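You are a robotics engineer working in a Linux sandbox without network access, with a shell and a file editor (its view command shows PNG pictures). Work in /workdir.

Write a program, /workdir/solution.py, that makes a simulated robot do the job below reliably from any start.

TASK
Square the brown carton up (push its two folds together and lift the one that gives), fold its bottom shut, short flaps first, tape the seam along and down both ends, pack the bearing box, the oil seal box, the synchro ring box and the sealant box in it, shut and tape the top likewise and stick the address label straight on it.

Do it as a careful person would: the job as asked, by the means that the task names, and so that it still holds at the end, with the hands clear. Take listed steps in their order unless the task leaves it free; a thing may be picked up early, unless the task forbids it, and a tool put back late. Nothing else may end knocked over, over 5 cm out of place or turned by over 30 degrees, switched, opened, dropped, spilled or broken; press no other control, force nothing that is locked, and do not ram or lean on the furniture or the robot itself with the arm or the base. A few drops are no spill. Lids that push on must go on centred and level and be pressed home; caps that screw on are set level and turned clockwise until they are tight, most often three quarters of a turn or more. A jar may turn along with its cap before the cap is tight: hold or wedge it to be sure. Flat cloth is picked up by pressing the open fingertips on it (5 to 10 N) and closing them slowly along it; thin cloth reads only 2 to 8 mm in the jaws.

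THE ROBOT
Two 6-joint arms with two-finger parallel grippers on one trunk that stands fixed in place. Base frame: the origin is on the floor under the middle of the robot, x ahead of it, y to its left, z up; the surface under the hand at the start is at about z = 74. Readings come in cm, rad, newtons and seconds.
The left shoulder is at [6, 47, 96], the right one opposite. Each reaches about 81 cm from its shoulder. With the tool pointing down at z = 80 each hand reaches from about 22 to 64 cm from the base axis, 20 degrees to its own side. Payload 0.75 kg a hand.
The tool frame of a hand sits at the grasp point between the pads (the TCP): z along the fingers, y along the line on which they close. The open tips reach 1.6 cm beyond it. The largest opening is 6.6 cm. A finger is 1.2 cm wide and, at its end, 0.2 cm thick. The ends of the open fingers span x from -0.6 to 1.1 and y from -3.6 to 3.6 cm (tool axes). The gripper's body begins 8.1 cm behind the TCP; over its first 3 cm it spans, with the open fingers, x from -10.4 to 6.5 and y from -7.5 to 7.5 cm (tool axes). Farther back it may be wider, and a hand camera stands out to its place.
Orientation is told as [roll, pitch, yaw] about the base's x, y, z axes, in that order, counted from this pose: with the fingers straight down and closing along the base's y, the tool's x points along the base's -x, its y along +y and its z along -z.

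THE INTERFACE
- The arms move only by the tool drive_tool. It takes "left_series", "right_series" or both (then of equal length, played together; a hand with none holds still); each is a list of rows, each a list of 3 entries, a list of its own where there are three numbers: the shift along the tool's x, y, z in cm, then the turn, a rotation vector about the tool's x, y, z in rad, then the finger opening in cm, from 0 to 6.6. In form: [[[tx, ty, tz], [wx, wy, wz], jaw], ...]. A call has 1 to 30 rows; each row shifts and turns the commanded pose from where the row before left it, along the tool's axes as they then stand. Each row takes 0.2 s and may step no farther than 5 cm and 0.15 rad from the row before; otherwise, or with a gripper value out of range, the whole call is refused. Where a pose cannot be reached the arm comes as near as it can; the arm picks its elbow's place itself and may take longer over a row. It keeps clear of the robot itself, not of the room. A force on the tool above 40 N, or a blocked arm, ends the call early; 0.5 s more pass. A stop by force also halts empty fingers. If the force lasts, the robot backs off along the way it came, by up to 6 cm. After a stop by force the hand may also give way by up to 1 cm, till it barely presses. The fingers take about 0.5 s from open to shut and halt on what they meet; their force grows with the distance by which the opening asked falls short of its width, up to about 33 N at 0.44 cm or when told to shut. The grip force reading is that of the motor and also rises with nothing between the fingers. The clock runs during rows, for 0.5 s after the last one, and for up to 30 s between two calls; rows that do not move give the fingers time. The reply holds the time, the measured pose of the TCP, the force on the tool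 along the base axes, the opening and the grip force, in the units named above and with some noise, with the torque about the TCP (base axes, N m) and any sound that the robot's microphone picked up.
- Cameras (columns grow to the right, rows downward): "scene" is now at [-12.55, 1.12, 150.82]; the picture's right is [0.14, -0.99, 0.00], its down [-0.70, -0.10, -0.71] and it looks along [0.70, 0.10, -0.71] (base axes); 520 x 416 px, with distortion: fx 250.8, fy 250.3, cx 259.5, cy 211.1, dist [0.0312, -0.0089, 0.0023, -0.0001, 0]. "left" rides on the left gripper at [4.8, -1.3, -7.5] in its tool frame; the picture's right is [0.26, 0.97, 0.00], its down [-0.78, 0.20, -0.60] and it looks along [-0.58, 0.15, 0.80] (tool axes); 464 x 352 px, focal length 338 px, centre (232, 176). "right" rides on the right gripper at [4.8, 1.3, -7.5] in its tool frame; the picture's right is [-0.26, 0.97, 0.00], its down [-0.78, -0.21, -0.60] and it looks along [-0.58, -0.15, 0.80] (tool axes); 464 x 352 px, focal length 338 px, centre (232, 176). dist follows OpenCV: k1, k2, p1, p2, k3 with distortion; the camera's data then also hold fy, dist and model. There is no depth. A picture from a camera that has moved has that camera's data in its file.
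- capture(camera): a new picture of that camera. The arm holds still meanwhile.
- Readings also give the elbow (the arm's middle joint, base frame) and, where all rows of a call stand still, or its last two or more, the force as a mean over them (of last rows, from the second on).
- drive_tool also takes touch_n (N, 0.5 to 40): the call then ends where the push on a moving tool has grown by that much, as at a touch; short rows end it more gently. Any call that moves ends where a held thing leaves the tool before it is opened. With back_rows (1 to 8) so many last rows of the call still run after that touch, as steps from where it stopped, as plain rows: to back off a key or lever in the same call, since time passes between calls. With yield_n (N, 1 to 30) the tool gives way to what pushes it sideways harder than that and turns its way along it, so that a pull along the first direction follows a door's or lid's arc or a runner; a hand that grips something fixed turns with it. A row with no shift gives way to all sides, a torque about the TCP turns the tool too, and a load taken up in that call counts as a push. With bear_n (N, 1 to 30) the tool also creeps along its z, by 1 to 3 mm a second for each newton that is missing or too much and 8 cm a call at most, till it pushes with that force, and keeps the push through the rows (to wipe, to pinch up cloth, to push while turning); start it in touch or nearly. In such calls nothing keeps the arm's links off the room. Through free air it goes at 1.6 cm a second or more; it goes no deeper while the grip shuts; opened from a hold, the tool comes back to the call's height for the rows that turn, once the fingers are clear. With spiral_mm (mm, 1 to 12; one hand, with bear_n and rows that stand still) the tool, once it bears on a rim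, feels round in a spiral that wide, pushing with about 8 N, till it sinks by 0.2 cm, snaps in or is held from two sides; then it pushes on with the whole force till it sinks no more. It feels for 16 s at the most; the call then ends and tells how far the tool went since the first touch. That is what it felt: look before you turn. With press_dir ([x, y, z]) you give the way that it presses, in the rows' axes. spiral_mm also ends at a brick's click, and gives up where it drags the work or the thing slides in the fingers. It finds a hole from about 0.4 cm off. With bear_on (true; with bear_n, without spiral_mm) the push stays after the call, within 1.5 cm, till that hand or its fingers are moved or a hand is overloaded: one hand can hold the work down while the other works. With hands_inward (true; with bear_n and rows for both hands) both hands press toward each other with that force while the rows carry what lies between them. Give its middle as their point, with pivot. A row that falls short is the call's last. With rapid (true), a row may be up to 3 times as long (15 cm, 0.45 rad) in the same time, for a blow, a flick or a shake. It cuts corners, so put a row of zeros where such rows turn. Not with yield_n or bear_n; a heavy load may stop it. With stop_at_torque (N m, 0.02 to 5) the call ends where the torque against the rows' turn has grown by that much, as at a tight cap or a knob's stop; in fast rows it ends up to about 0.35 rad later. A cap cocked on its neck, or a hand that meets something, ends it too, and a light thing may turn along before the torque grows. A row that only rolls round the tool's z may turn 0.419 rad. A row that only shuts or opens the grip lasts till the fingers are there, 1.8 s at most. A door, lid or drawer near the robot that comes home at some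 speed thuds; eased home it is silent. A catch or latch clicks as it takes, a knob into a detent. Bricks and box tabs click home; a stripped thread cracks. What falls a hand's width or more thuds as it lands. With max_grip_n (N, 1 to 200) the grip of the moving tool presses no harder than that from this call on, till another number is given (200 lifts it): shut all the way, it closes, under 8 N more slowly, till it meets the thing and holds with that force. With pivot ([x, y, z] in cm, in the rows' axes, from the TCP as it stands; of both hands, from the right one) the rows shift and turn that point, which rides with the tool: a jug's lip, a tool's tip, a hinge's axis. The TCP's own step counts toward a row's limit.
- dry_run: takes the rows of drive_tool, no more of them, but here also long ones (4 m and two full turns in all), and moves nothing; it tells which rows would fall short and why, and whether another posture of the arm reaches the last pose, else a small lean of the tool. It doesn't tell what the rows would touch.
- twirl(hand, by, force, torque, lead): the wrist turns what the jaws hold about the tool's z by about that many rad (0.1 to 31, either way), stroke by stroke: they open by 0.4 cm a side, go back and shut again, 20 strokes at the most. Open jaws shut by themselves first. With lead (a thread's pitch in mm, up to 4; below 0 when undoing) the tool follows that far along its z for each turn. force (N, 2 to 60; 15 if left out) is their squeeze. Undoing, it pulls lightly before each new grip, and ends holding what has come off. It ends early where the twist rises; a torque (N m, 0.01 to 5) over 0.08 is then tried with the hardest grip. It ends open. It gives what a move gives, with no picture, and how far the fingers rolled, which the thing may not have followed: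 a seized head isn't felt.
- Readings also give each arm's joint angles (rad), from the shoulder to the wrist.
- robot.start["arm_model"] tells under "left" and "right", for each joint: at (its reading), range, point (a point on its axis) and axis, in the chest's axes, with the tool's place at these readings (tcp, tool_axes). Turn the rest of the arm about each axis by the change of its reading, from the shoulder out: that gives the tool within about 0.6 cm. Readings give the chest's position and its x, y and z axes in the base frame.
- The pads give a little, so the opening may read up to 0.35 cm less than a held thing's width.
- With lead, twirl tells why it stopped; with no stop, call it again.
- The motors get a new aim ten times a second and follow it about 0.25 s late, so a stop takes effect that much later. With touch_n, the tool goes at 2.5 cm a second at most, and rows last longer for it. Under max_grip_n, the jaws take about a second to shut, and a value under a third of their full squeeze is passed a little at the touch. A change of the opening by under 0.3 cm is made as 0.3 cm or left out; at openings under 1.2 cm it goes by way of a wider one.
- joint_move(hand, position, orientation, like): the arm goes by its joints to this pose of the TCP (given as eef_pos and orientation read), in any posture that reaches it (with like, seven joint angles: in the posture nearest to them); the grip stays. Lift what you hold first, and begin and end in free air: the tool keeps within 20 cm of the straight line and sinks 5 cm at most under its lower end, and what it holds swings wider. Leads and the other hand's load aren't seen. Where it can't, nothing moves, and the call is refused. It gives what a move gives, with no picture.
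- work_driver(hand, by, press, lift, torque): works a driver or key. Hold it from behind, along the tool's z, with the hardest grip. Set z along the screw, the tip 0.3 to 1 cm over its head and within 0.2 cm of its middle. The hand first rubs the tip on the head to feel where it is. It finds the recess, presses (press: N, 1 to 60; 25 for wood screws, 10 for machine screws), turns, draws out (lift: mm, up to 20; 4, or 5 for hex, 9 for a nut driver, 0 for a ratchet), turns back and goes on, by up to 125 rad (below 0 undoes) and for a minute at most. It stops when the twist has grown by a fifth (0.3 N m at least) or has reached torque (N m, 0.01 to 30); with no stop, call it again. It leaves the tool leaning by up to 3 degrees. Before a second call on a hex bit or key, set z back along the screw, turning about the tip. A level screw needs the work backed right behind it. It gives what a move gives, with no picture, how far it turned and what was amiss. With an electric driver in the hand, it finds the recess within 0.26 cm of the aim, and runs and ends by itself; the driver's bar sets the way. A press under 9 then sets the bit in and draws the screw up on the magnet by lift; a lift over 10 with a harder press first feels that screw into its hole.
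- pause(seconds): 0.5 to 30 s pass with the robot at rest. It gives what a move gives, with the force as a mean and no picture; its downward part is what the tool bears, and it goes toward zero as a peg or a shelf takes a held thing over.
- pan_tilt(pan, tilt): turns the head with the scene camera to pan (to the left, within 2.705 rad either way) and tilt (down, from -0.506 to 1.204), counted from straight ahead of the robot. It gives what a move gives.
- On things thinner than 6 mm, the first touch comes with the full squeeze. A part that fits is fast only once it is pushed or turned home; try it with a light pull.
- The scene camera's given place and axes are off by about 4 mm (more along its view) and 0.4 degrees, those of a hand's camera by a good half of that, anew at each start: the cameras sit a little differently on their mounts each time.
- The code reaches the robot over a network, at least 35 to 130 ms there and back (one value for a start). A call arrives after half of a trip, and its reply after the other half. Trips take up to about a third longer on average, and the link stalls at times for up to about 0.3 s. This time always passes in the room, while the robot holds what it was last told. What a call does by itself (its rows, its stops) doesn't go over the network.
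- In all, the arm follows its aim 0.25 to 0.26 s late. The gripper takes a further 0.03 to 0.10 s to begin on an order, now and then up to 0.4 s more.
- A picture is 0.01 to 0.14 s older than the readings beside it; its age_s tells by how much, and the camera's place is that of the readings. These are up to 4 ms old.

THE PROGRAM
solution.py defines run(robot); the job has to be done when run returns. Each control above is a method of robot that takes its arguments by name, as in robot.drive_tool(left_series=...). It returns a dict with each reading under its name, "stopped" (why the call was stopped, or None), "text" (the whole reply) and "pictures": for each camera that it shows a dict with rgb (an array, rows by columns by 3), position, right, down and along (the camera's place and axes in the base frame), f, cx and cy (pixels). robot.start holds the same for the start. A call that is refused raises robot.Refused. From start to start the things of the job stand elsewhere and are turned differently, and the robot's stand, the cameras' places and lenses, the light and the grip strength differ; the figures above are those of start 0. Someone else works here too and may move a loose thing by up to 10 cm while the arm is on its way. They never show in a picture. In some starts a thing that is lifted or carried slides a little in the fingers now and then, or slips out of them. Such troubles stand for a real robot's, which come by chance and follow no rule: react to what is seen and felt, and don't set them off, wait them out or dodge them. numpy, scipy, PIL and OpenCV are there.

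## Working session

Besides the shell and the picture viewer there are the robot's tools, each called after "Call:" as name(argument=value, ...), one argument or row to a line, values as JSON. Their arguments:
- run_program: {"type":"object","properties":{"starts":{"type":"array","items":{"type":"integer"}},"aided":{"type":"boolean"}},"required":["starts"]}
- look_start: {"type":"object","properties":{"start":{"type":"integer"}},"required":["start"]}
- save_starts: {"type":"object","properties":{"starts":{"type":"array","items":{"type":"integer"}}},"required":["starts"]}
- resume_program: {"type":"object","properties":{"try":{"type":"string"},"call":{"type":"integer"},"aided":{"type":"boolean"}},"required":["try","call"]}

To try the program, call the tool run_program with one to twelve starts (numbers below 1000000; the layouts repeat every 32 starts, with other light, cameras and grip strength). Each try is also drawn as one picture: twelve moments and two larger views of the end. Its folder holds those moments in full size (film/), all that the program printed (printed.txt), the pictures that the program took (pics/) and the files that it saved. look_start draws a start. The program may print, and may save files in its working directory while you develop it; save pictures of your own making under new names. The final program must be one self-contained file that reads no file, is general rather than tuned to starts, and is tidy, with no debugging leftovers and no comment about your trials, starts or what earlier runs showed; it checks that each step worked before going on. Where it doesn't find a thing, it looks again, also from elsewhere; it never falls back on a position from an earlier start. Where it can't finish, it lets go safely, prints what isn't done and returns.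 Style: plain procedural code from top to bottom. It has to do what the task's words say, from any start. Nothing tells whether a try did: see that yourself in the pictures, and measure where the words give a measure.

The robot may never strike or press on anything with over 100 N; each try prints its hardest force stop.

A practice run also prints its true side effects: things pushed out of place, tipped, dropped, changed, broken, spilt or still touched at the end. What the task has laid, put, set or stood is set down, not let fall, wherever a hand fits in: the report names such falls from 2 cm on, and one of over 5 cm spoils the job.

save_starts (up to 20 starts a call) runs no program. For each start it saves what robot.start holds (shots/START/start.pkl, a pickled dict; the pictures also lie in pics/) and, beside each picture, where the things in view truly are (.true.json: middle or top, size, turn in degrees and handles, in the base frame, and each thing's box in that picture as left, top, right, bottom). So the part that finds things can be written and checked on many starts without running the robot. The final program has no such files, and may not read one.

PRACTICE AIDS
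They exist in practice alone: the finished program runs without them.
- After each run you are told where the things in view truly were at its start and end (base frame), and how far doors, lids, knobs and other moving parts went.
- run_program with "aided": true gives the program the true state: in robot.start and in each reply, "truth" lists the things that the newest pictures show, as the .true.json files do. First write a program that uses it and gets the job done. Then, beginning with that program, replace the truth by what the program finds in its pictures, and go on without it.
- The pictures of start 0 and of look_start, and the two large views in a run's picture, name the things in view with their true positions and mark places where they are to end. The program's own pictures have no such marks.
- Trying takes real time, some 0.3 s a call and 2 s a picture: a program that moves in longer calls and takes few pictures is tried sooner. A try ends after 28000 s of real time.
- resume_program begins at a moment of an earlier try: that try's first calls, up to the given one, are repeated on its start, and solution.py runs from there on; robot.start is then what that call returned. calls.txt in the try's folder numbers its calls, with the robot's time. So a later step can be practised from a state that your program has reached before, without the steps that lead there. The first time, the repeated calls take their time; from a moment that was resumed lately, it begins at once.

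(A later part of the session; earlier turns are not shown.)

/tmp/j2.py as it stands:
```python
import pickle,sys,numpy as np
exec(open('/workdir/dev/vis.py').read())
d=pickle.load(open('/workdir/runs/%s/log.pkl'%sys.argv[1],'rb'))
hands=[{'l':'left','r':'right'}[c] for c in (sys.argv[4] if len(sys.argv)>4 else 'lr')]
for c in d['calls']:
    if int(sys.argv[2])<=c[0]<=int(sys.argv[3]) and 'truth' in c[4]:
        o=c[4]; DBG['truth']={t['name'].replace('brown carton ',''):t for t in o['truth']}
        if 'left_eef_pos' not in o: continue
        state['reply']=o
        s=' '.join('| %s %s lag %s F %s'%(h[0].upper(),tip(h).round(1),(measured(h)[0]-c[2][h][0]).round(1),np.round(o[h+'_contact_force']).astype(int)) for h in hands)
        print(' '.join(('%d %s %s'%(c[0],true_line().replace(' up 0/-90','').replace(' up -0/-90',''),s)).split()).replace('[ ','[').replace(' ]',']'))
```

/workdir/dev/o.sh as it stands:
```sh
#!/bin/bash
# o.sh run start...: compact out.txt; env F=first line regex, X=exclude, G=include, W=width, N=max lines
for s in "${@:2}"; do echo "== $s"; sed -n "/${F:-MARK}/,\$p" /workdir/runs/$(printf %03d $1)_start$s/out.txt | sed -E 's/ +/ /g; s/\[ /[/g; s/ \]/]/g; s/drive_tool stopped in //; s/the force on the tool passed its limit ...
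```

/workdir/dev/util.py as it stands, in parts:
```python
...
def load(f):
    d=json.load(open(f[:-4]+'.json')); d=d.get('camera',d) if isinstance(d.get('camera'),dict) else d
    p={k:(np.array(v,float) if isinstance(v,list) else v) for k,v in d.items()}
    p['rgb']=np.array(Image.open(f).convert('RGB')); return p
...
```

```bash
cd /workdir; python3 /tmp/j2.py 092_start9 440 458 | sed -E 's/ (bB|fB|lB|rB)(90|89)//g' | cut -c1-200; ls runs/092_start9/pics | grep scene.png | tail -14 | tr '\n' ' '; grep -n "" runs/092_start9/calls.txt | sed -n 445,460p | cut -c1-200
```

```text
440 c [37.7 -29. 79.3] yaw 8 up -0/90 th 88 fT-13 | L [30.7 50. 106.2] lag [-0. 0. -0.4] F [3 -1 1] | R [32.4 -11. 80.5] lag [-0.4 -0.7 -2.] F [0 1 -6]
442 c [37.7 -29. 79.3] yaw 8 up 0/90 th 88 fT-13 | L [30.7 50. 106.2] lag [-0. 0. -0.4] F [2 0 0] | R [32.1 -11.2 92.4] lag [-0.7 -0.9 10.] F [0 1 -6]
443 c [37.7 -29. 79.3] yaw 8 up 0/90 th 88 fT-13 | L [30.7 50. 106.2] lag [-0.1 0. -0.4] F [2 -1 0] | R [33.3 -29.3 102.2] lag [1. -18.4 7.7] F [7 4 1]
444 c [37.7 -29. 79.3] yaw 8 up 0/90 th 88 fT-13 | L [30.7 50. 106.2] lag [-0.1 0. -0.4] F [2 0 1] | R [33. -29.5 95.9] lag [-0.1 -0.1 -7.1] F [1 1 3]
446 c [37.7 -29. 79.3] yaw 8 up 0/90 th 88 fT-13 | L [30.7 50. 106.2] lag [-0.1 0. -0.4] F [3 0 1] | R [32.9 -29.6 94.9] lag [-0. -0.1 -0.1] F [0 1 2]
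447 c [37.7 -29. 79.3] yaw 8 up 0/90 th 88 fT-13 | L [30.7 50. 106.2] lag [-0.1 -0. -0.4] F [1 1 0] | R [33. -29.5 78.7] lag [-0.1 -0.1 -0.1] F [2 0 1]
448 c [37.7 -28.8 79.3] yaw 8 up -0/90 th 88 fT-13 | L [30.7 50. 106.2] lag [-0.1 -0. -0.4] F [1 0 0] | R [33. -29.5 76.9] lag [-0.1 -0.2 -0.1] F [1 0 4]
449 c [37.6 -28.7 79.3] yaw 8 up -0/90 th 88 bT-2 fT-13 | L [30.7 50. 106.2] lag [-0.1 -0. -0.4] F [1 0 0] | R [33.2 -29.4 76.3] lag [0.1 -0.1 0.2] F [0 -2 12]
450 c [37.6 -28.7 79.3] yaw 8 up -0/90 th 88 bT-5 fT-14 | L [30.7 50. 106.2] lag [-0.1 -0. -0.4] F [1 0 0] | R [33.2 -29.5 76.] lag [0.2 -0.2 0.7] F [-9 -7 26]
451 c [37.7 -28.7 79.3] yaw 8 up -0/90 th 88 bT-5 fT-14 | L [30.7 50. 106.2] lag [-0.1 -0. -0.4] F [2 0 1] | R [33.2 -29.5 76.] lag [0.2 -0.2 0.7] F [-10 -10 26]
452 c [37.3 -28.9 97.3] yaw 7 up -1/87 th 88 bT-7 fT-14 | L [30.7 50. 106.2] lag [-0.1 -0. -0.4] F [1 0 0] | R [32.4 -29.5 94.1] lag [-0.4 -0.2 -1.3] F [1 2 -7]
456 c [30.8 -50.6 90.7] yaw -1 up 12/78 th 88 bT-4 fT-14 | L [30.7 50. 106.2] lag [-0.1 -0. -0.4] F [1 0 1] | R [30.7 -50. 106.3] lag [-3. -20.7 10.7] F [4 -1 5]
457 c [31.9 -50.7 79.3] yaw -1 up -0/90 th 88 bT-4 fT-14 | L [42.9 15.5 82.] lag [12.9 -35. -24.5] F [-9 9 1] | R [30.7 -50. 106.2] lag [-0.1 0. -0.4] F [3 0 2]
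458 c [31.9 -50.7 79.3] yaw -1 up -0/90 th 88 bT-4 fT-14 | L [43.1 15.3 79.9] lag [-0.1 0. -0.3] F [3 -1 3] | R [30.7 -50. 106.2] lag [-0.1 0. -0.4] F [3 0 3]
423_scene.png 432_scene.png 433_scene.png 434_scene.png 458_scene.png 473_scene.png 477_scene.png 486_scene.png 487_scene.png 511_scene.png 525_scene.png 527_scene.png 529_scene.png 531_scene.png 445:445 594.4 s capture
446:446 595.7 s drive_tool
447:447 598.5 s drive_tool
448:448 599.5 s drive_tool
449:449 600.3 s drive_tool
450:450 601.0 s drive_tool
451:451 602.6 s drive_tool
452:452 605.0 s drive_tool
453:453 605.1 s capture
454:454 605.3 s capture
455:455 605.5 s capture
456:456 607.3 s joint_move
457:457 610.6 s joint_move
458:458 611.8 s drive_tool
459:459 612.6 s drive_tool
460:460 612.7 s capture
```

```bash
cd /workdir; python3 /tmp/j2.py 092_start5 350 357 | sed -E 's/ (bB|fB|lB|rB)(90|89)//g' | cut -c1-200; echo; python3 /tmp/j2.py 092_start7 320 326 | sed -E 's/ (bB|fB|lB|rB)(90|89)//g' | cut -c1-200; echo;  python3 /tmp/j2.py 092_start0 335 341 | sed -E 's/ (bB|fB|lB|rB)(90|89)//g' | cut -c1-200; echo; python3 /tmp/j2.py 092_start5 284 289 | sed -E 's/ (bB|fB|lB|rB)(90|89)//g' | cut -c1-200;  python3 /tmp/j2.py 092_start9 296 300 | sed -E 's/ (bB|fB|lB|rB)(90|89)//g' | cut -c1-200; python3 /tmp/j2.py 092_start0 289 294 | sed -E 's/ (bB|fB|lB|rB)(90|89)//g' | cut -c1-200
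```

```text
350 c [38.4 -21.2 79.3] yaw 3 up 0/89 th 89 bT4 | L [36.2 -15.7 93.5] lag [-0.1 -0.1 -0.5] F [1 -1 3] | R [36.5 -26.6 96.8] lag [-0.2 -0. -0.3] F [1 -1 2]
351 c [38.4 -21.2 79.3] yaw 3 up -0/90 th 89 bT4 | L [36.2 -15.7 93.4] lag [-0. -0.1 -0.5] F [1 0 4] | R [36.5 -26.6 94.9] lag [-0.2 -0. -0.2] F [1 0 3]
352 c [38.4 -21.2 79.3] yaw 3 up 0/90 th 89 bT4 | L [36.2 -15.6 93.4] lag [-0.1 -0.1 -0.6] F [1 -1 3] | R [36.8 -26.6 93.5] lag [-0.1 -0. -0.2] F [1 1 3]
353 c [38.4 -21.3 79.3] yaw 3 up 0/89 th 89 bT14 | L [36.1 -15.8 92.3] lag [-0.1 -0.3 1.2] F [0 -1 12] | R [36.9 -25.7 92.3] lag [-0. 0.9 1.6] F [-5 1 27]
354 c [38.4 -21.3 79.3] yaw 3 up 0/90 th 89 bT3 fT-11 | L [36.1 -14.2 92.2] lag [-0.1 -0.6 1.5] F [4 -8 11] | R [36.9 -27.1 92.6] lag [-0. 1.4 2.1] F [-10 4 35]
355 c [38.5 -21.3 79.3] yaw 3 up 0/90 th 89 fT-8 | L [35.8 -13.6 92.6] lag [-0.2 -1.7 2.7] F [-5 9 2] | R [37. -27.5 92.7] lag [-0.1 2.7 3.1] F [2 0 3]
356 c [38.5 -21.2 79.3] yaw 3 up -0/90 th 89 bT-14 fT-11 | L [35.8 -12.8 92.7] lag [-0.1 -2.4 4.5] F [-4 5 2] | R [37.3 -29.2 92.5] lag [0.3 2.5 4.3] F [2 1 0]
357 c [38.5 -22.6 79.3] yaw 3 up -0/90 th 89 bT-7 fT-6 | L [36.1 -10.6 93.3] lag [0.2 -0.2 -1.2] F [7 -10 -4] | R [36.8 -31.9 94.] lag [-0.2 -0.1 -0.6] F [1 1 -6]

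320 c [39.9 -21. 79.3] yaw -1 up 0/90 th 90 bT3 | L [37.7 -15.3 93.1] lag [-0.2 0. -0.9] F [2 -3 2] | R [37.4 -26.4 94.9] lag [-0.2 -0. -0.2] F [0 -1 2]
321 c [39.9 -21. 79.3] yaw -1 up 0/90 th 90 bT3 | L [37.7 -15.3 93.1] lag [-0.2 0. -0.9] F [2 -3 3] | R [37.5 -26.3 93.5] lag [-0.2 0. -0.1] F [0 0 2]
322 c [39.9 -21.1 79.3] yaw -1 up 0/89 th 90 bT14 fT4 | L [37.7 -15.8 92.6] lag [-0.3 -0.4 1.2] F [2 -2 10] | R [37.7 -25.2 92.8] lag [-0.1 1.2 2.] F [-6 2 30]
323 c [39.9 -21. 79.3] yaw -0 up 0/90 th 90 bT3 fT-6 | L [37.7 -14.2 92.5] lag [-0.3 -0.8 1.5] F [-3 4 0] | R [37.8 -26.5 93.2] lag [0.1 1.8 2.8] F [-2 1 2]
324 c [39.9 -20.9 79.3] yaw 1 up 0/90 th 90 bT-8 fT-11 | L [37.4 -13.1 92.6] lag [-0.4 -1.4 3.1] F [-4 4 2] | R [37.9 -27.9 93.1] lag [0.4 2.1 3.7] F [0 1 2]
325 c [39.9 -20.4 79.3] yaw 1 up 0/90 th 90 bT-24 fT-12 | L [37.3 -12.4 92.6] lag [-0.5 -2.2 4.4] F [-2 3 2] | R [38.2 -29.5 92.6] lag [0.7 2. 4.4] F [1 1 0]
326 c [39.7 -21.7 79.3] yaw 1 up -0/90 th 90 bT-12 fT-3 | L [38. -10.3 93.4] lag [0.2 -0.2 -1.1] F [10 -11 -4] | R [37.2 -31.4 94.2] lag [-0.2 0.2 -0.4] F [1 0 -5]

335 c [38.9 -20.8 79.3] yaw 3 up 0/90 th 92 | L [36.3 -15.2 93.4] lag [-0. 0.1 -0.6] F [1 -2 3] | R [36.8 -26.4 94.8] lag [-0.1 -0.1 -0.2] F [2 0 4]
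336 c [38.9 -20.8 79.3] yaw 3 up 0/90 th 92 | L [36.3 -15.2 93.3] lag [-0. 0.1 -0.7] F [2 -1 2] | R [36.9 -26.4 93.4] lag [-0. -0.2 -0.3] F [2 -1 3]
337 c [39. -20.8 79.3] yaw 3 up 0/90 th 92 bT7 fT2 | L [36.4 -15.6 92.6] lag [0. -0.2 1.5] F [-2 3 13] | R [37. -25.6 91.8] lag [0. 0.5 1.] F [-4 0 20]
338 c [39. -20.8 79.2] yaw 3 up -0/90 th 92 bT-5 fT-8 | L [36.4 -14.1 92.4] lag [0.1 -0.7 1.6] F [4 -6 12] | R [37.1 -27.1 91.9] lag [0. 0.9 1.4] F [-4 1 25]
339 c [39. -20.8 79.2] yaw 3 up -0/90 th 92 bT-24 fT-22 | L [36.3 -12.3 91.9] lag [0.2 -0.6 1.9] F [3 -4 14] | R [37.2 -29.6 91.3] lag [0.1 0.2 1.6] F [-13 -7 33]
340 c [39. -20.7 79.2] yaw 3 up -0/90 th 92 bT-54 fT-32 | L [36.2 -10.9 91.2] lag [0.1 -0.7 2.4] F [1 -1 18] | R [37.7 -32.4 88.8] lag [0.4 -1.1 0.4] F [-4 -10 14]
341 c [38.3 -19.6 79.7] yaw -0 up -0/86 th 92 bT-24 fT-17 | L [35.9 -9.9 92.2] lag [-0.2 0.3 -2.9] F [0 -2 -6] | R [36.9 -31.3 93.9] lag [-0.3 0.1 -0.9] F [0 1 -6]

285 c [38.8 -12.6 86.6] yaw 179 th 89 fT2 | L [35.1 -1.3 87.1] lag [-0.2 0.3 -0.8] F [-4 5 4] | R [35. -23.3 87.8] lag [-0.3 0. -0.2] F [-4 -2 4]
286 c [38.9 -12.1 86.6] yaw 179 th 89 fT2 | L [35.1 -4.1 87.6] lag [-0.4 0.3 -0.9] F [-6 7 3] | R [35.2 -20.9 87.8] lag [-0.2 -0.2 -0.2] F [-4 -2 4]
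287 c [41.4 -12.8 86.6] yaw 178 th 89 | L [37.8 -4.3 87.6] lag [3.6 3.4 -1.2] F [4 -3 -1] | R [37.5 -21.4 87.7] lag [2.6 -4. -0.5] F [-1 0 0]
288 c [42. -12.7 88.9] yaw 178 up 0/-80 th 89 | L [38.3 -4.3 88.4] lag [2.9 3.4 -3.5] F [-2 24 -13] | R [38. -21. 91.6] lag [2.6 -3.6 -0.3] F [0 -27 -1]
289 c [41. -12.7 89.7] yaw 178 up 21/-69 th 89 | L [37.8 -4.4 94.3] lag [4.5 3.3 -4.1] F [-6 6 2] | R [37.8 -21.3 95.1] lag [4.2 -4. -1.1] F [-1 -1 2]
296 c [37.2 -17.5 86.6] yaw -174 th 87 fT2 | L [32.4 -6.5 87.] lag [-0.2 0.5 -0.9] F [-4 6 4] | R [34.6 -28.7 87.8] lag [-0.4 -0.1 -0.1] F [-4 -1 4]
297 c [37.2 -17.2 86.6] yaw -173 th 87 fT2 | L [32.8 -9.2 87.6] lag [-0.2 0.4 -0.9] F [-4 8 4] | R [34.8 -26.1 87.9] lag [-0.2 -0.2 -0.2] F [-1 -1 3]
298 c [39.3 -17.8 86.6] yaw -177 th 87 bT2 | L [35.4 -10.4 87.7] lag [3.4 2.7 -1.1] F [2 -3 -1] | R [36.3 -26.3 87.8] lag [2.3 -3.6 -0.3] F [-4 0 3]
299 c [40.1 -17.8 88.9] yaw -178 up -0/-80 th 87 | L [36.3 -10.3 88.4] lag [3. 2.7 -3.5] F [-3 23 -10] | R [37. -26.1 91.6] lag [2.4 -3.5 -0.4] F [6 -26 -4]
300 c [39.2 -17.7 90.7] yaw -175 up 13/-77 th 87 | L [35.5 -10.6 95.4] lag [4.4 2.6 -3.] F [-2 3 3] | R [36.6 -26.4 94.9] lag [3.5 -3.7 -1.3] F [-1 -1 2]
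289 c [45.6 -11.5 86.6] yaw 180 th 92 | L [42.2 -0.3 87.2] lag [-0.3 0.5 -0.7] F [-6 5 5] | R [41.8 -22.5 87.6] lag [-0.3 -0.1 -0.3] F [-7 -2 4]
290 c [45.6 -11.7 86.6] yaw 180 th 92 | L [42.3 -3.1 87.6] lag [-0.4 0.4 -0.9] F [-6 6 5] | R [42.1 -19.8 87.7] lag [-0.4 -0. -0.5] F [-6 -1 4]
291 c [47.5 -11.9 86.6] yaw 177 th 92 | L [44.6 -3.3 87.6] lag [3.2 3.4 -1.1] F [-10 27 7] | R [43.7 -19.8 87.7] lag [1.8 -3.3 -0.7] F [-2 -21 2]
292 c [46.9 -11.9 89.4] yaw 177 up 1/-86 th 92 | L [44. -3.4 90.] lag [4.1 3.3 -2.9] F [7 9 -8] | R [43.2 -19.5 91.] lag [2.3 -3.1 -1.5] F [8 -13 -7]
293 c [46.4 -11.9 94.4] yaw 178 up 0/-88 th 92 | L [43.5 -3.4 95.4] lag [4.6 3.3 -2.9] F [8 10 -7] | R [42.8 -19.6 95.8] lag [2.6 -3.2 -1.4] F [8 -14 -6]
294 c [45.6 -12.1 93.5] yaw -180 up 44/-46 th 92 | L [44.2 -3.6 97.1] lag [3.6 3.1 -1.5] F [-10 22 3] | R [44.4 -19.9 96.5] lag [2.1 -3.4 -0.8] F [-6 -18 3]
```

```bash
cd /workdir; F="MARK 12" W=230 N=44 dev/o.sh 92 4 1| sed -E 's/ (bB|fB|lB|rB|bT|fT|lT|rT)(90|89)//g; s/the commanded pose.*//'; F="MARK 9" W=200 dev/o.sh 92 23 | sed -E 's/ (bB|fB|lB|rB)(90|89)//g'
```

```text
== 4
MARK 12 putting the label on call 835 t 1064 cpu 60
#836 SAW [41.2 -11.7] yaw 8 0.51 | c [41.5 -11.9 79.2] yaw 8 th 90
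label way (0.16802795757996405, (-0.5, 0, -1.5707963267948966), True, True)
pinched [59.12 8.65 81.58] ([64.0, 8.7, 81.5], -92.0, 0)
#845 STOP row 4 (left hand): the held thing left the tool; 
off [56.09 9.01 80.49] ([63.5, 8.9, 81.5], -92.0, 0)
#851 SAW [41.2 -11.8] yaw 9 0.53 | c [41.5 -11.9 79.2] yaw 8 th 90
Once more, as the label is not in the hand
#857 SAW [41.2 -11.7] yaw 8 0.50 | c [41.5 -11.9 79.2] yaw 8 th 90
label way (0.16802795757996405, (-0.5, 0, -1.5707963267948966), True, True)
pinched [58.83 9.13 81.43] ([63.4, 8.9, 81.5], -92.0, 0)
#866 STOP row 5 (left hand): the held thing left the tool; 
off [54.82 9.48 80.72] ([62.1, 9.2, 81.4], -92.0, 0)
#872 SAW [41.2 -11.8] yaw 9 0.52 | c [41.5 -11.9 79.2] yaw 8 th 90
Once more, as the label is not in the hand
#877 SAW [41.2 -11.7] yaw 8 0.50 | no truth
label way (0.16820730171425524, (-0.5, 0, -1.5707963267948966), True, True)
pinched [57.11 9.23 81.51] ([59.9, 8.5, 84.1], -92.0, 67)
off [47.27 9.59 90.46] ([51.8, 10.0, 88.2], -92.0, 32)
#891 SAW [41.2 -11.8] yaw 8 0.52 | c [41.5 -11.9 79.2] yaw 8 th 90
over [36.71 -12.27 92.31] seen [39.88 -11.33 92.31] 13.0 ([41.1, -10.9, 91.9], -79.0, 18) c [41.5 -11.9 79.2] yaw 8 th 90
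#895 SAW [41.2 -11.8] yaw 9 0.43 | c [41.5 -11.9 79.2] yaw 8 th 90
over [37.85 -12.53 92.41] seen [41.94 -11.8 92.41] 10.2 ([42.4, -11.7, 92.1], -84.0, 17) c [41.5 -11.9 79.2] yaw 8 th 90
down [37.01 -12.45 85.17] ([42.1, -12.1, 85.4], -89.0, 11)
out ([42.5, -12.0, 84.5], -90.0, 1) c [41.6 -11.7 79.2] yaw 8 th 90
MARK 13 pressing the label down call 912 t 1164 cpu 66
#915 SAW [41.4 -11.5] yaw 8 0.49 | c [41.6 -11.7 79.2] yaw 8 th 90
label [0.8 -0.33 0] -7.8 ([42.5, -12.0, 84.5], -90.0, 0) c [41.6 -11.7 79.2] yaw 8 th 90
The job is done.
== 1
MARK 12 putting the label on call 750 t 984 cpu 59
#751 SAW [49 -7.2] yaw 31 0.53 | no truth
label way (0.171841637587643, (-0.8, 1.5, -1.5707963267948966), True, True)
pinched [53.49 23.15 81.54] ([58.1, 22.0, 81.5], -86.0, 1)
#760 STOP row 4 (left hand): the held thing left the tool; 
off [50.78 23.15 80.91] ([56.4, 23.7, 81.5], -68.0, 0)
#766 SAW [48.9 -7.4] yaw 31 0.39 | c [49.1 -7.2 79.2] yaw 31 th 90
Once more, as the label is not in the hand
#771 SAW [49 -7.2] yaw 31 0.54 | no truth
label way (0.17249737985211186, (-0.8, 1.5, -1.5707963267948966), True, True)
pinched [51.66 23.41 81.28] ([56.4, 23.7, 81.5], -68.0, 2)
off [42.53 19.69 90.84] ([56.4, 23.7, 81.5], -68.0, 2)
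#784 SAW [48.9 -7.4] yaw 32 0.40 | c [49.1 -7.2 79.2] yaw 31 th 90
Once more, as the label is not in the hand
#789 SAW [48.9 -7.2] yaw 31 0.53 | no truth
label way (0.17121661483033443, (-0.8, 1.5, -1.5707963267948966), True, True)
pinched [51.57 23.53 81.2] ([56.4, 23.7, 81.4], -68.0, 2)
off [42.62 19.64 90.83] ([56.4, 23.7, 81.5], -68.0, 2)
#802 SAW [49.1 -7] yaw 29 0.42 | c [49.1 -7.2 79.2] yaw 31 th 90
Once more, as the label is not in the hand
REFUSED joint_move it found no way there; nothing moved
#809 SAW [48.9 -7.2] yaw 31 0.54 | no truth
label way (0.17377379218794006, (-0.8, 1.5, -1.5707963267948966), True, True)
pinched [51.62 23.39 81.38] ([56.4, 23.7, 81.6], -68.0, 2)
off [42.61 19.67 91.03] ([56.4, 23.7, 81.5], -68.0, 2)
#822 SAW [49.1 -7.2] yaw 30 0.40 | c [49.1 -7.2 79.2] yaw 31 th 90
Stopped, as the label is not in the hand 
== 23
MARK 9 packing the synchro ring box call 579 t 760 cpu 48
synchro ring box [38.49 15 77.9] right ease -0.35
relay [32 -12.5 77] 0.12 -0.45
pick synchro ring box left top [38.49 15 77.9] close (array([-0.23, -0.28, -0.16]), -1.0) true ([38.4, 14.9, 76.4], 114.0, 0)
#592 around l tip [38.5 14.5 76.8] miss [0.2 -0.2 0.1] [-0 -0 -0] trim [0.2 -0.2 0.4] F [1 -0 2] gap 6.58 q [-0.8 0.9 1.1 0.1 1.5 -2.9]
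gap 5.54 ([38.3, 14.9, 76.4], 114.0, 0)
#601 down l tip [32 -12.5 76.2] miss [0 -0 0.6] [-0 -0 -0] trim [-0.1 -0.3 0.1] F [-5 12 9] gap 5.54 q [-1.2 1 1 0.3 0.8 -0.6]
([32.5, -12.2, 75.6], -45.0, 2)
synchro ring box [32.49 -12.17 77] right ease 0.25
pick synchro ring box right top [32.49 -12.17 77] close (array([-0.04, -0.02, -0.07]), -2.0) true ([32.5, -12.3, 75.5], -45.0, 0)
#616 around r tip [33.3 -11.5 75.8] miss [-0 -0.1 0] [0 0 0] trim [0.2 0.2 0.2] F [-0 1 4] gap 6.6 q [0.9 0.7 1.5 0 1 0.1]
gap 5.54 ([32.5, -12.3, 75.5], -45.0, 0)
#619 SAW [38.6 -30.4] yaw 3 0.44 | c [38.8 -30.8 79.3] yaw 3 th 90 fT-22
#620 STOP joint_move stopped (right hand): the held thing left the tool; the commanded pose is now the measured one
#620 ['heard: thud']
#624 SAW [38.6 -30.4] yaw 3 0.43 | c [38.8 -30.8 79.3] yaw 3 th 90 fT-22
Once more, as the synchro ring box is not in the hand
synchro ring box [24.24 -9.19 77] right ease 0.23
pick synchro ring box right top [24.24 -9.19 77] close (array([1.92, -1.08, 0.44]), 5.0) true ([25.1, -9.8, 76.8], -159.0, 90)
#641 around r tip [27.5 -10.5 75.9] miss [0.1 0 0.1] [0 -0 -0] trim [0.1 0.1 0.1] F [1 2 3] gap 6.6 q [1 0.6 1.8 -0 0.8 1.3]
gap 3.08 ([24.6, -10.5, 76.8], -42.0, 90)
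Once more, as the synchro ring box is not in the hand
synchro ring box [24.95 -10.77 77] right ease 0.20
pick synchro ring box right top [24.95 -10.77 77] close (array([0.69, -0.54, -0.07]), -19.0) true ([24.7, -10.4, 76.8], 180.0, 90)
#661 around r tip [27 -11.3 75.9] miss [0.1 -0 0.1] [0 -0 -0] trim [0 0.3 0.3] F [0 -0 3] gap 6.58 q [0.9 0.6 1.7 0.2 1 0.8]
gap 3.1 ([24.5, -10.9, 76.8], -8.0, 90)
Once more, as the synchro ring box is not in the hand
synchro ring box [24.09 -11.39 77] right ease 0.13
pick synchro ring box right top [24.09 -11.39 77] close (array([0.06, -0.66, 2.63]), -29.0) true ([24.5, -10.9, 76.8], 175.0, 90)
#682 around r tip [25.5 -12.2 76] miss [0.1 0.1 0.2] [0 -0 -0] trim [-0.1 0.3 0.2] F [2 -0 3] gap 6.6 q [0.9 0.5 1.8 0.3 0.9 1]
gap 3.01 ([24.1, -11.8, 76.8], -123.0, 90)
Stopped, as the synchro ring box is not in the hand 
```

```bash
cd /workdir; for f in $(grep -l "pinched" runs/0[6-9]*/out.txt); do echo "== $f"; grep -E "label way|pinched|^off|left the tool|^over|^down|^out|^label " $f | sed -E 's/ (bB|fB|lB|rB|bT|fT|lT|rT)(90|89)//g; s/the commanded pose.*//; s/ +/ /g; s/ up -?0\/-?(90|0)//' | cut -c1-170 | head -9; done 2>/dev/null | grep -v "092_" | head -90
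```

```text
label way (0.171841637587643, (-0.8, 1.5, -1.5707963267948966), True, True)
pinched [53.49 23.15 81.54] ([58.1, 22.0, 81.5], -86.0, 1)
#760 STOP drive_tool stopped in row 4 (left hand): the held thing left the tool; 
off [50.78 23.15 80.91] ([56.4, 23.7, 81.5], -68.0, 0)
label way (0.17249737985211186, (-0.8, 1.5, -1.5707963267948966), True, True)
pinched [51.66 23.41 81.28] ([56.4, 23.7, 81.5], -68.0, 2)
off [42.53 19.69 90.84] ([56.4, 23.7, 81.5], -68.0, 2)
label way (0.17121661483033443, (-0.8, 1.5, -1.5707963267948966), True, True)
pinched [51.57 23.53 81.2 ] ([56.4, 23.7, 81.4], -68.0, 2)
label way (0.16802795757996405, (-0.5, 0, -1.5707963267948966), True, True)
pinched [59.12 8.65 81.58] ([64.0, 8.7, 81.5], -92.0, 0)
#845 STOP drive_tool stopped in row 4 (left hand): the held thing left the tool; 
off [56.09 9.01 80.49] ([63.5, 8.9, 81.5], -92.0, 0)
label way (0.16802795757996405, (-0.5, 0, -1.5707963267948966), True, True)
pinched [58.83 9.13 81.43] ([63.4, 8.9, 81.5], -92.0, 0)
#866 STOP drive_tool stopped in row 5 (left hand): the held thing left the tool; 
off [54.82 9.48 80.72] ([62.1, 9.2, 81.4], -92.0, 0)
label way (0.16820730171425524, (-0.5, 0, -1.5707963267948966), True, True)
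```

```bash
cd /workdir; ls runs | tr '\n' ' ' | cut -c1-1500; echo; for f in runs/065_*/ runs/080_*/ runs/081_*/ runs/08[2-9]_*/; do for g in out.txt printed.txt; do [ -f $f$g ] && grep -iE "label|pinched|^off|^over|^down|^out" $f$g | sed -E 's/ +/ /g' | cut -c1-170 | head -12; done; done 2>/dev/null | head -50; ls runs/092_start4/pics | tail -30 | tr '\n' ' '
```

```text
003_start0 004_start0 005_start15 006_start15 007_start15 008_start15 009_start15 010_start8 011_start15 012_start8 013_start8 014_start8 015_start8 016_start15 017_start15 018_start15 019_start15 020_start15 021_start15 022_start15 023_start15 024_start15 025_start15 026_start15 027_start15 028_start15 029_start15 030_start15 031_start15 032_start15 033_start15 034_start15 035_start15 036_start15 037_start15 038_start15 039_start15 040_start15 041_start15 042_start15 043_start15 044_start15 045_start15 046_start15 047_start15 048_start15 049_start15 050_start15 051_start15 052_start15 053_start15 054_start15 055_start15 056_start15 057_start15 058_start15 059_start15 060_start15 061_start15 062_start15 063_start15 064_start15 065_start15 066_start15 067_start15 068_start15 069_start15 070_start15 071_start15 072_start15 073_start15 074_start15 075_start15 076_start15 077_start15 078_start15 079_start15 080_start15 081_start15 082_start0 082_start12 082_start20 082_start3 083_start0 083_start1 083_start15 083_start2 083_start20 083_start3 084_start0 084_start1 084_start15 084_start2 085_start0 085_start1 085_start12 085_start20 085_start3 085_start9 086_start0 086_start1 087_start0 087_start1 087_start12 087_start15 087_start20 087_start3 088_start12 089_start0 089_start1 089_start12 089_start15 089_start20 089_start3 090_start0 090_start1 090_start2 090_start4 090_start5 091_start0 091_start1 091_start2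 091_start4 091_start5 091_start7 092_start0 092_start1 092_start18 092_s

label 0.2574525313246592 left 1.5707963267948966
pinched [58. 17.7 81.9] 0.0 {'centre': [63.5, 18.0, 82.1], 'size': [7.6, 11.4, 0.0], 'yaw': -90.0, 'tilt': 0}
off [47. 18.2 90.7] 0.0 {'centre': [51.9, 18.5, 88.0], 'size': [7.6, 11.4, 0.0], 'yaw': -95.0, 'tilt': 35}
over [ 41.5 -11.6 91.8] 0.0 {'centre': [45.9, -12.1, 88.3], 'size': [7.6, 11.4, 0.0], 'yaw': -94.0, 'tilt': 43}
down [ 39.1 -11.7 86.1] 0.0 {'centre': [44.7, -12.2, 85.5], 'size': [7.6, 11.4, 0.0], 'yaw': -92.0, 'tilt': 0}
label (0.25, 'left', (-0.5, -1.5707963267948966), True, True)
pinched [58.8 17.1 82.1] [-11. 2. 20.] [ 3. -0. 1.] [[63.5, 18.0, 82.2], -90.0, 0]
off [48.2 19.9 87.7] [ 6. -3. -7.] [1. 0. 1.] [[52.1, 20.8, 85.1], -89.0, 36]
over [ 38.7 -11.8 97.7] [ 4. -11. 0.] [ 1. -0. 1.] [[42.4, -12.6, 95.3], -98.0, 37]
down [ 35.9 -11.7 93.4] [0. 4. 4.] [ 2. -1. 0.] [[40.4, -12.5, 93.1], -97.0, 2]
out 1.5 [ 35.5 -10.9 93. ] [ 6. -11. 6.] [ 1. 0. 20.] [[40.2, -11.7, 92.5], -97.0, 1]
out 3.0 [ 34.5 -10.1 93. ] [ 6. -10. 5.] [ 1. -0. 20.] [[40.1, -11.7, 92.3], -97.0, 1]
out 4.5 [33.2 -9.1 93. ] [ 6. -10. 5.] [ 0. 0. 19.] [[40.1, -11.6, 92.3], -97.0, 1]
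out 6.0 [32. -8.2 93.1] [ 6. -9. 4.] [ 0. 0. 19.] [[40.1, -11.6, 92.3], -97.0, 1]
gun [ 50.23 -44.83 76.9 ] label [64.79 17.3 81.5 ] board [43.14 26.94 74. ] 19.0
Stopped, as the carton is nowhere to be seen. Not done: squaring the carton up, standing it bottom up, shutting and taping its bottom, turning it over, opening its top, p
gun [ 46. -41.05 76.9 ] label [58.08 22.01 81.5 ] board [38.8 27.73 74. ] -9.0
Stopped, as the carton does not open. Not done: squaring the carton up, standing it bottom up, shutting and taping its bottom, turning it over, opening its top, packing t
gun [ 45.12 -40.02 76.9 ] label [63.55 18.1 81.5 ] board [42.23 22.57 74. ] -90.0
Stopped, as the carton does not open. Not done: squaring the carton up, standing it bottom up, shutting and taping its bottom, turning it over, opening its top, packing t
gun [ 51.67 -47.77 76.9 ] label [66.78 13.28 81.5 ] board [43.12 20.28 74. ] -11.0
Stopped, as the carton does not open. Not done: squaring the carton up, standing it bottom up, shutting and taping its bottom, turning it over, opening its top, packing t
gun [ 44.42 -46.49 76.9 ] label [61.28 12. 81.5 ] board [40.81 16.81 74. ] 89.0
Stopped, as the carton does not open. Not done: squaring the carton up, standing it bottom up, shutting and taping its bottom, turning it over, opening its top, packing t
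gun [ 43.48 -49.24 76.9 ] label [63.96 16.59 81.5 ] board [42.51 22.17 74. ] 66.0
Stopped, as the carton is nowhere to be seen. Not done: squaring the carton up, standing it bottom up, shutting and taping its bottom, turning it over, opening its top, p
gun [ 56.99 -45.25 76.9 ] label [64.83 17.3 81.5 ] board [43.12 26.97 74. ] 19.0
Stopped, as end. Not done: squaring the carton up, standing it bottom up, shutting and taping its bottom, turning it over, opening its top, packing the bearing box, packi
gun [ 52.75 -41. 76.9 ] label [58.1 22. 81.5] board [38.9 27.74 74. ] -9.0
Stopped, as end. Not done: squaring the carton up, standing it bottom up, shutting and taping its bottom, turning it over, opening its top, packing the bearing box, packi
gun [ 51.85 -39.93 76.9 ] label [63.55 18.08 81.5 ] board [42.23 22.48 74. ] 90.0
Stopped, as end. Not done: squaring the carton up, standing it bottom up, shutting and taping its bottom, turning it over, opening its top, packing the bearing box, packi
gun [ 58.6 -47.19 76.9 ] label [66.69 13.37 81.5 ] board [43.06 20.33 74. ] -11.0
Stopped, as end. Not done: squaring the carton up, standing it bottom up, shutting and taping its bottom, turning it over, opening its top, packing the bearing box, packi
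gun [ 56.91 -45.21 76.9 ] label [64.81 17.36 81.5 ] board [43.07 26.95 74. ] 19.0
Stopped, as the folds do not part. Not done: squaring the carton up, standing it bottom up, shutting and taping its bottom, turning it over, opening its top, packing the 
gun [ 52.75 -41. 76.9 ] label [58.08 22.01 81.5 ] board [38.8 27.74 74. ] -9.0
Stopped, as the folds do not part. Not done: squaring the carton up, standing it bottom up, shutting and taping its bottom, turning it over, opening its top, packing the 
gun [ 51.24 -50.77 76.9 ] label [61.83 11.31 81.5 ] board [40.61 14.91 74. ] -88.0
Stopped, as the left arm does not reach [47. -2. 81.]. Not done: squaring the carton up, standing it bottom up, shutting and taping its bottom, turning it over, opening i
gun [ 51.09 -47.08 76.9 ] label [61.41 11.98 81.5 ] board [40.97 16.72 74. ] 89.0
Stopped, as the left arm does not reach [51. 3. 81.]. Not done: squaring the carton up, standing it bottom up, shutting and taping its bottom, turning it over, opening it
gun [ 50.22 -49.63 76.9 ] label [63.96 16.59 81.5 ] board [42.51 22.17 74. ] 66.0
Stopped, as the carton is nowhere to be seen. Not done: standing it bottom up, shutting and taping its bottom, turning it over, opening its top, packing the bearing box, 
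gun [ 52.12 -64.94 76.9 ] label [63.87 -6.94 81.5 ] board [37.81 4.04 74. ] -2.0
gun [ 56.97 -45.22 76.9 ] label [64.79 17.3 81.5 ] board [43.14 26.94 74. ] 19.0
gun [ 52.75 -41. 76.9 ] label [58.1 22. 81.5] board [38.81 27.73 74. ] -9.0
gun [ 56.91 -45.21 76.9 ] label [64.81 17.36 81.5 ] board [43.07 26.95 74. ] 19.0
Stopped, as the carton is nowhere to be seen. Not done: standing it bottom up, shutting and taping its bottom, turning it over, opening its top, packing the bearing box, 
gun [ 52.61 -41.05 76.9 ] label [58.05 22.05 81.5 ] board [38.86 27.69 74. ] -9.0
886_scene.json 886_scene.png 891_scene.json 891_scene.png 892_scene.json 892_scene.png 895_scene.json 895_scene.png 906_scene.json 906_scene.png 907_scene.json 907_scene.png 911_scene.json 911_scene.png 912_scene.json 912_scene.png 915_scene.json 915_scene.png 925_scene.json 925_scene.png 926_scene.json 926_scene.png 929_scene.json 929_scene.png 930_scene.json 930_scene.png 949_scene.json 949_scene.png 950_scene.json 950_scene.png 
```

```bash
cd /workdir; cat > /tmp/b.py <<'E'
import pickle,sys,numpy as np
d=pickle.load(open('/workdir/runs/%s/log.pkl'%sys.argv[1],'rb')); name=sys.argv[2]; last=None
for c in d['calls']:
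    for t in c[4].get('truth',[]):
        if t['name']==name:
            v=np.r_[t['centre'],t['yaw']/10]
            if last is None or np.abs(v-last).max()>0.35: print(c[0],c[1],t['centre'],t['yaw'],end=' ; '); last=v
print(d['marks'])
E
python3 /tmp/b.py 092_start23 "order board"; python3 /tmp/b.py 092_start9 "order board"; F="MARK 11" W=190 dev/o.sh 92 1 | sed -n '/hover/,/MARK 12/p' | sed -E 's/ (bB|fB|lB|rB)(90|89)//g'; python3 /tmp/j2.py 092_start1 704 730 r | sed -E 's/ (bB|fB|lB|rB)(90|89)//g' | cut -c1-170
```

```text
1 joint_move [41.8, 3.4, 74.4] 114.0 ; 21 drive_tool [42.0, 4.4, 74.4] 114.0 ; 24 drive_tool [42.4, 6.4, 74.4] 114.0 ; 58 drive_tool [42.9, 7.5, 74.4] 114.0 ; 59 drive_tool [44.5, 10.2, 74.4] 117.0 ; 60 drive_tool [45.4, 12.0, 74.4] 119.0 ; 90 drive_tool [45.5, 13.1, 74.4] 116.0 ; {'0 finding the things': 0, '1 making way for the carton': 8, '2 squaring the carton up': 26, '3 standing it bottom up': 109, '4 shutting and taping its bottom': 129, '5 turning it over': 381, '6 opening its top': 420, '7 packing the bearing box': 471, '8 packing the oil seal box': 527, '9 packing the synchro ring box': 579}
9 joint_move [37.6, 4.0, 74.4] 178.0 ; 20 drive_tool [37.7, 4.9, 74.4] 178.0 ; 23 drive_tool [37.6, 5.3, 74.4] 178.0 ; 24 drive_tool [37.9, 6.8, 74.4] 178.0 ; {'0 finding the things': 0, '1 making way for the carton': 8, '2 squaring the carton up': 26, '3 standing it bottom up': 93, '4 shutting and taping its bottom': 112, '5 turning it over': 288, '6 opening its top': 349, '7 packing the bearing box': 400, '8 packing the oil seal box': 453}
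#673 hover nom [14.4 -13.7 -1.8] true [15 -13.7 -1.8] tz 1.6 2.16 [41.4 -12.5 79.2] yaw 9 
#677 beside nom [12.4 -0.1 -6.3] true [13 -0 -6.4] tz 3.6 2.16 [41.5 -12.5 79.2] yaw 9 13,-5
#683 wall nom [11.6 -0.4 -4.4] true [12.6 -0.2 -4.4] tz 3.2 2.16 [41.4 -12.4 79.2] yaw 9 12,-5 12,-5 11,-5 10,-5+
#686 on nom [10.3 -0 -1.2] true [12.5 0.5 -1.4] tz 3.7 2.27 [41.4 -12.4 79.2] yaw 9 10,-3 9,-2 9,-1+
roller error 0.7
#690 over nom [8.6 0.1 2.5] true [9.6 1.1 2.3] tz 2.9 2.16 [41.4 -12.4 79.2] yaw 9 10,0 12,1 10,2
#695 top nom [0.3 0.1 0.9] true [1.7 -0.2 0.9] tz 0.0 2.16 [41.3 -12.5 79.2] yaw 9 9,1+ 8,1+ 6,1+ 3,1+ 1,1+
#707 top nom [-11.7 0 0.9] true [-10 -0.1 0.9] tz -0.4 2.16 [41.3 -12.5 79.2] yaw 9 -1,1+ -4,1+ -6,1+ -8,1+ -10,1+ -11,1
#713 lean 68 nom [-13.2 0.4 -1.9] true [-10 -1.5 0.2] tz -0.1 2.27 [43.2 -12.2 79.2] yaw 12 -11,2 -14,-0 -13,-2
#723 wall nom [-6.7 0.1 -2.5] true [-4.1 -4.6 0.4] tz -0.1 2.32 [47.8 -9.5 79.2] yaw 24 -12,-2 -12,-2 -11,-2 -10,-2 -10,-2 -9,-2 -9,-2 -8,-2 -7,-2 -7,-2
#725 STOP row 2 (right hand): the arm was blocked; the commanded pose is now the measured one
#729 on nom [-4.8 -0.5 -6.8] true [-3.9 -5.2 -6.6] tz 0.2 2.21 [49.5 -7.4 79.3] yaw 33 up 0/89 -6,-3 -6,-4 -5,-5
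#736 away nom [-16.9 -11.9 -2.3] true [-16.1 -15.3 -2.1] tz 0.1 2.18 [49.6 -7.4 79.3] yaw 32 -5,-5 -5,-5 -5,-5 -5,-5 -16,-2SNAP
 handle [18.64 -0.52 0.24 0.02 0.23] miss 1.1
gun back ([46.3, -41.6, 76.9], -2.0, 0)
#750 SAW [48.9 -7.3] yaw 31 0.54 | no truth
tape seam 1.00 near 0.00
IGNORED the tape does not reach down the near end
MARK 12 putting the label on call 750 t 984 cpu 59
704 c [41.3 -12.5 79.2] yaw 9 up -0/90 th 90 bT90 fT90 lT90 rT90 | R [29.6 -11.3 102.6] lag [0.4 0. 0.] F [8 2 4]
705 c [41.3 -12.5 79.2] yaw 9 up -0/90 th 90 bT90 fT90 lT90 rT90 | R [26.9 -11.8 102.5] lag [0.3 -0. 0.] F [7 3 3]
706 c [41.3 -12.5 79.2] yaw 9 up -0/90 th 90 bT90 fT90 lT90 rT90 | R [24.9 -12.1 102.4] lag [0.4 0. 0.] F [7 4 2]
707 c [41.3 -12.5 79.2] yaw 9 up -0/90 th 90 bT90 fT90 lT90 rT90 | R [24. -12.2 102.4] lag [0.4 0. -0.] F [7 3 3]
708 c [41.3 -12.5 79.2] yaw 9 up -0/90 th 90 bT90 fT90 lT90 rT90 | R [23.2 -12.4 102.3] lag [-0.2 -0.1 -1.7] F [2 1 -10]
709 c [41.3 -12.5 79.2] yaw 9 up -0/90 th 90 bT90 fT90 lT90 rT90 | R [18.5 -13. 102.] lag [0. 0.1 -1.1] F [8 5 -9]
710 c [41.3 -12.5 79.2] yaw 9 up -0/90 th 90 bT90 fT90 lT90 rT90 | R [15. -13.8 98.6] lag [-0. -0.1 -0.5] F [1 0 1]
711 c [41.3 -12.5 79.2] yaw 9 up -0/90 th 90 bT90 fT90 lT90 rT90 | R [11.6 -13.9 93.5] lag [-0.5 0.2 -0.2] F [1 1 4]
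712 c [41.3 -12.5 79.2] yaw 9 up -0/90 th 90 bT90 fT90 lT90 rT90 | R [10.8 -14.2 92.] lag [-1.9 0.1 0.1] F [-12 -3 10]
713 c [43.2 -12.2 79.2] yaw 12 up 0/90 th 90 bT90 fT90 lT90 rT90 | R [12.6 -13.9 91.6] lag [-2.1 0.2 0.1] F [-13 -4 7]
714 c [44.2 -12. 79.2] yaw 13 up -0/90 th 90 bT90 fT90 lT90 rT90 | R [13.8 -13.8 91.5] lag [-2.1 0.2 -0.] F [-12 -4 2]
715 c [44.3 -11.9 79.2] yaw 14 up -0/90 th 90 bT90 fT90 lT90 rT90 | R [14.7 -13.9 91.5] lag [-1.7 0.1 -0.1] F [-10 -4 2]
716 c [44.9 -11.6 79.2] yaw 15 up -0/90 th 90 bT90 fT90 lT90 rT90 | R [15.6 -13.8 91.6] lag [-1.5 -0. -0.] F [-14 -8 10]
717 c [45.5 -11.3 79.2] yaw 17 up 0/90 th 90 bT90 fT90 lT90 rT90 | R [16.2 -13.6 91.6] lag [-1.4 -0. -0.] F [-13 -8 8]
718 c [45.9 -11. 79.2] yaw 18 up -0/90 th 90 bT90 fT90 lT90 rT90 | R [16.7 -13.4 91.7] lag [-1.5 0. 0.] F [-13 -7 10]
719 c [46.2 -10.7 79.2] yaw 19 up -0/90 th 90 bT90 fT90 lT90 rT90 | R [17.2 -13.3 91.6] lag [-1.6 0. 0.] F [-16 -7 10]
720 c [46.7 -10.4 79.2] yaw 20 up 0/90 th 90 bT90 fT90 lT90 rT90 | R [17.7 -13.2 91.5] lag [-1.6 0.1 -0.] F [-15 -7 6]
721 c [47.1 -10.1 79.2] yaw 22 up -0/90 th 90 bT90 fT90 lT90 rT90 | R [18.4 -13.1 91.7] lag [-1.6 0.2 0.1] F [-15 -8 11]
722 c [47.5 -9.8 79.2] yaw 23 up -0/90 th 90 bT90 fT90 lT90 rT90 | R [18.9 -13. 91.7] lag [-1.6 0.2 0.2] F [-15 -8 11]
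723 c [47.8 -9.5 79.2] yaw 24 up -0/90 th 90 bT90 fT90 lT90 rT90 | R [19.3 -12.9 91.6] lag [-1.8 0.2 0.1] F [-16 -7 8]
724 c [48.8 -8.7 79.2] yaw 28 up 0/90 th 90 bT90 fT90 lT90 rT90 | R [20.8 -12.8 91.5] lag [-1.4 0.3 0.5] F [-16 -9 18]
725 c [49.6 -7.5 79.2] yaw 33 up 0/90 th 90 bT90 fT90 lT90 rT90 | R [21.5 -12.7 90.8] lag [-1.6 0.2 0.4] F [2 1 -9]
726 c [49.6 -7.5 79.2] yaw 33 up 0/90 th 90 bT90 fT90 lT90 rT90 | R [21.5 -12.7 90.8] lag [-0. -0. 0.] F [3 2 -6]
727 c [49.6 -7.5 79.2] yaw 33 up 0/90 th 90 bT90 fT90 lT90 rT90 | R [22.8 -13.1 90.7] lag [-0.3 -0.2 0.3] F [-4 -3 0]
728 c [49.5 -7.4 79.3] yaw 33 up 0/89 th 90 bT90 fT90 lT90 rT90 | R [22.8 -13.1 90.7] lag [-0.3 -0.2 0.3] F [-3 -2 -1]
729 c [49.5 -7.4 79.3] yaw 33 up 0/89 th 90 bT90 fT90 lT90 rT90 | R [23.9 -12.5 90.5] lag [-0.4 -0.3 -0.4] F [-3 0 -11]
730 c [49.6 -7.4 79.3] yaw 33 up 0/89 th 90 bT90 fT90 lT90 rT90 | R [26. -12. 93.1] lag [-0.5 -0.3 -0.5] F [0 0 -13]
```

```bash
cd /workdir; for s in 4 5 0 1 9 7; do ls runs/092_start$s/pics | grep right.png | tr '\n' ' ' | cut -c1-200; echo; done
```

```text
000_right.png 207_right.png 212_right.png 279_right.png 329_right.png 333_right.png 393_right.png 409_right.png 501_right.png 521_right.png 552_right.png 572_right.png 602_right.png 623_right.png 654_

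000_right.png 225_right.png 230_right.png 292_right.png 309_right.png 426_right.png 446_right.png 477_right.png 

000_right.png 207_right.png 212_right.png 294_right.png 311_right.png 408_right.png 430_right.png 462_right.png 483_right.png 514_right.png 536_right.png 566_right.png 587_right.png 700_right.png 704_

000_right.png 210_right.png 215_right.png 273_right.png 290_right.png 388_right.png 409_right.png 441_right.png 461_right.png 491_right.png 512_right.png 543_right.png 564_right.png 700_right.png 704_

000_right.png 240_right.png 245_right.png 302_right.png 319_right.png 464_right.png 485_right.png 516_right.png 

000_right.png 221_right.png 226_right.png 283_right.png 298_right.png 419_right.png 440_right.png 472_right.png 493_right.png 524_right.png 545_right.png 577_right.png 598_right.png 
```

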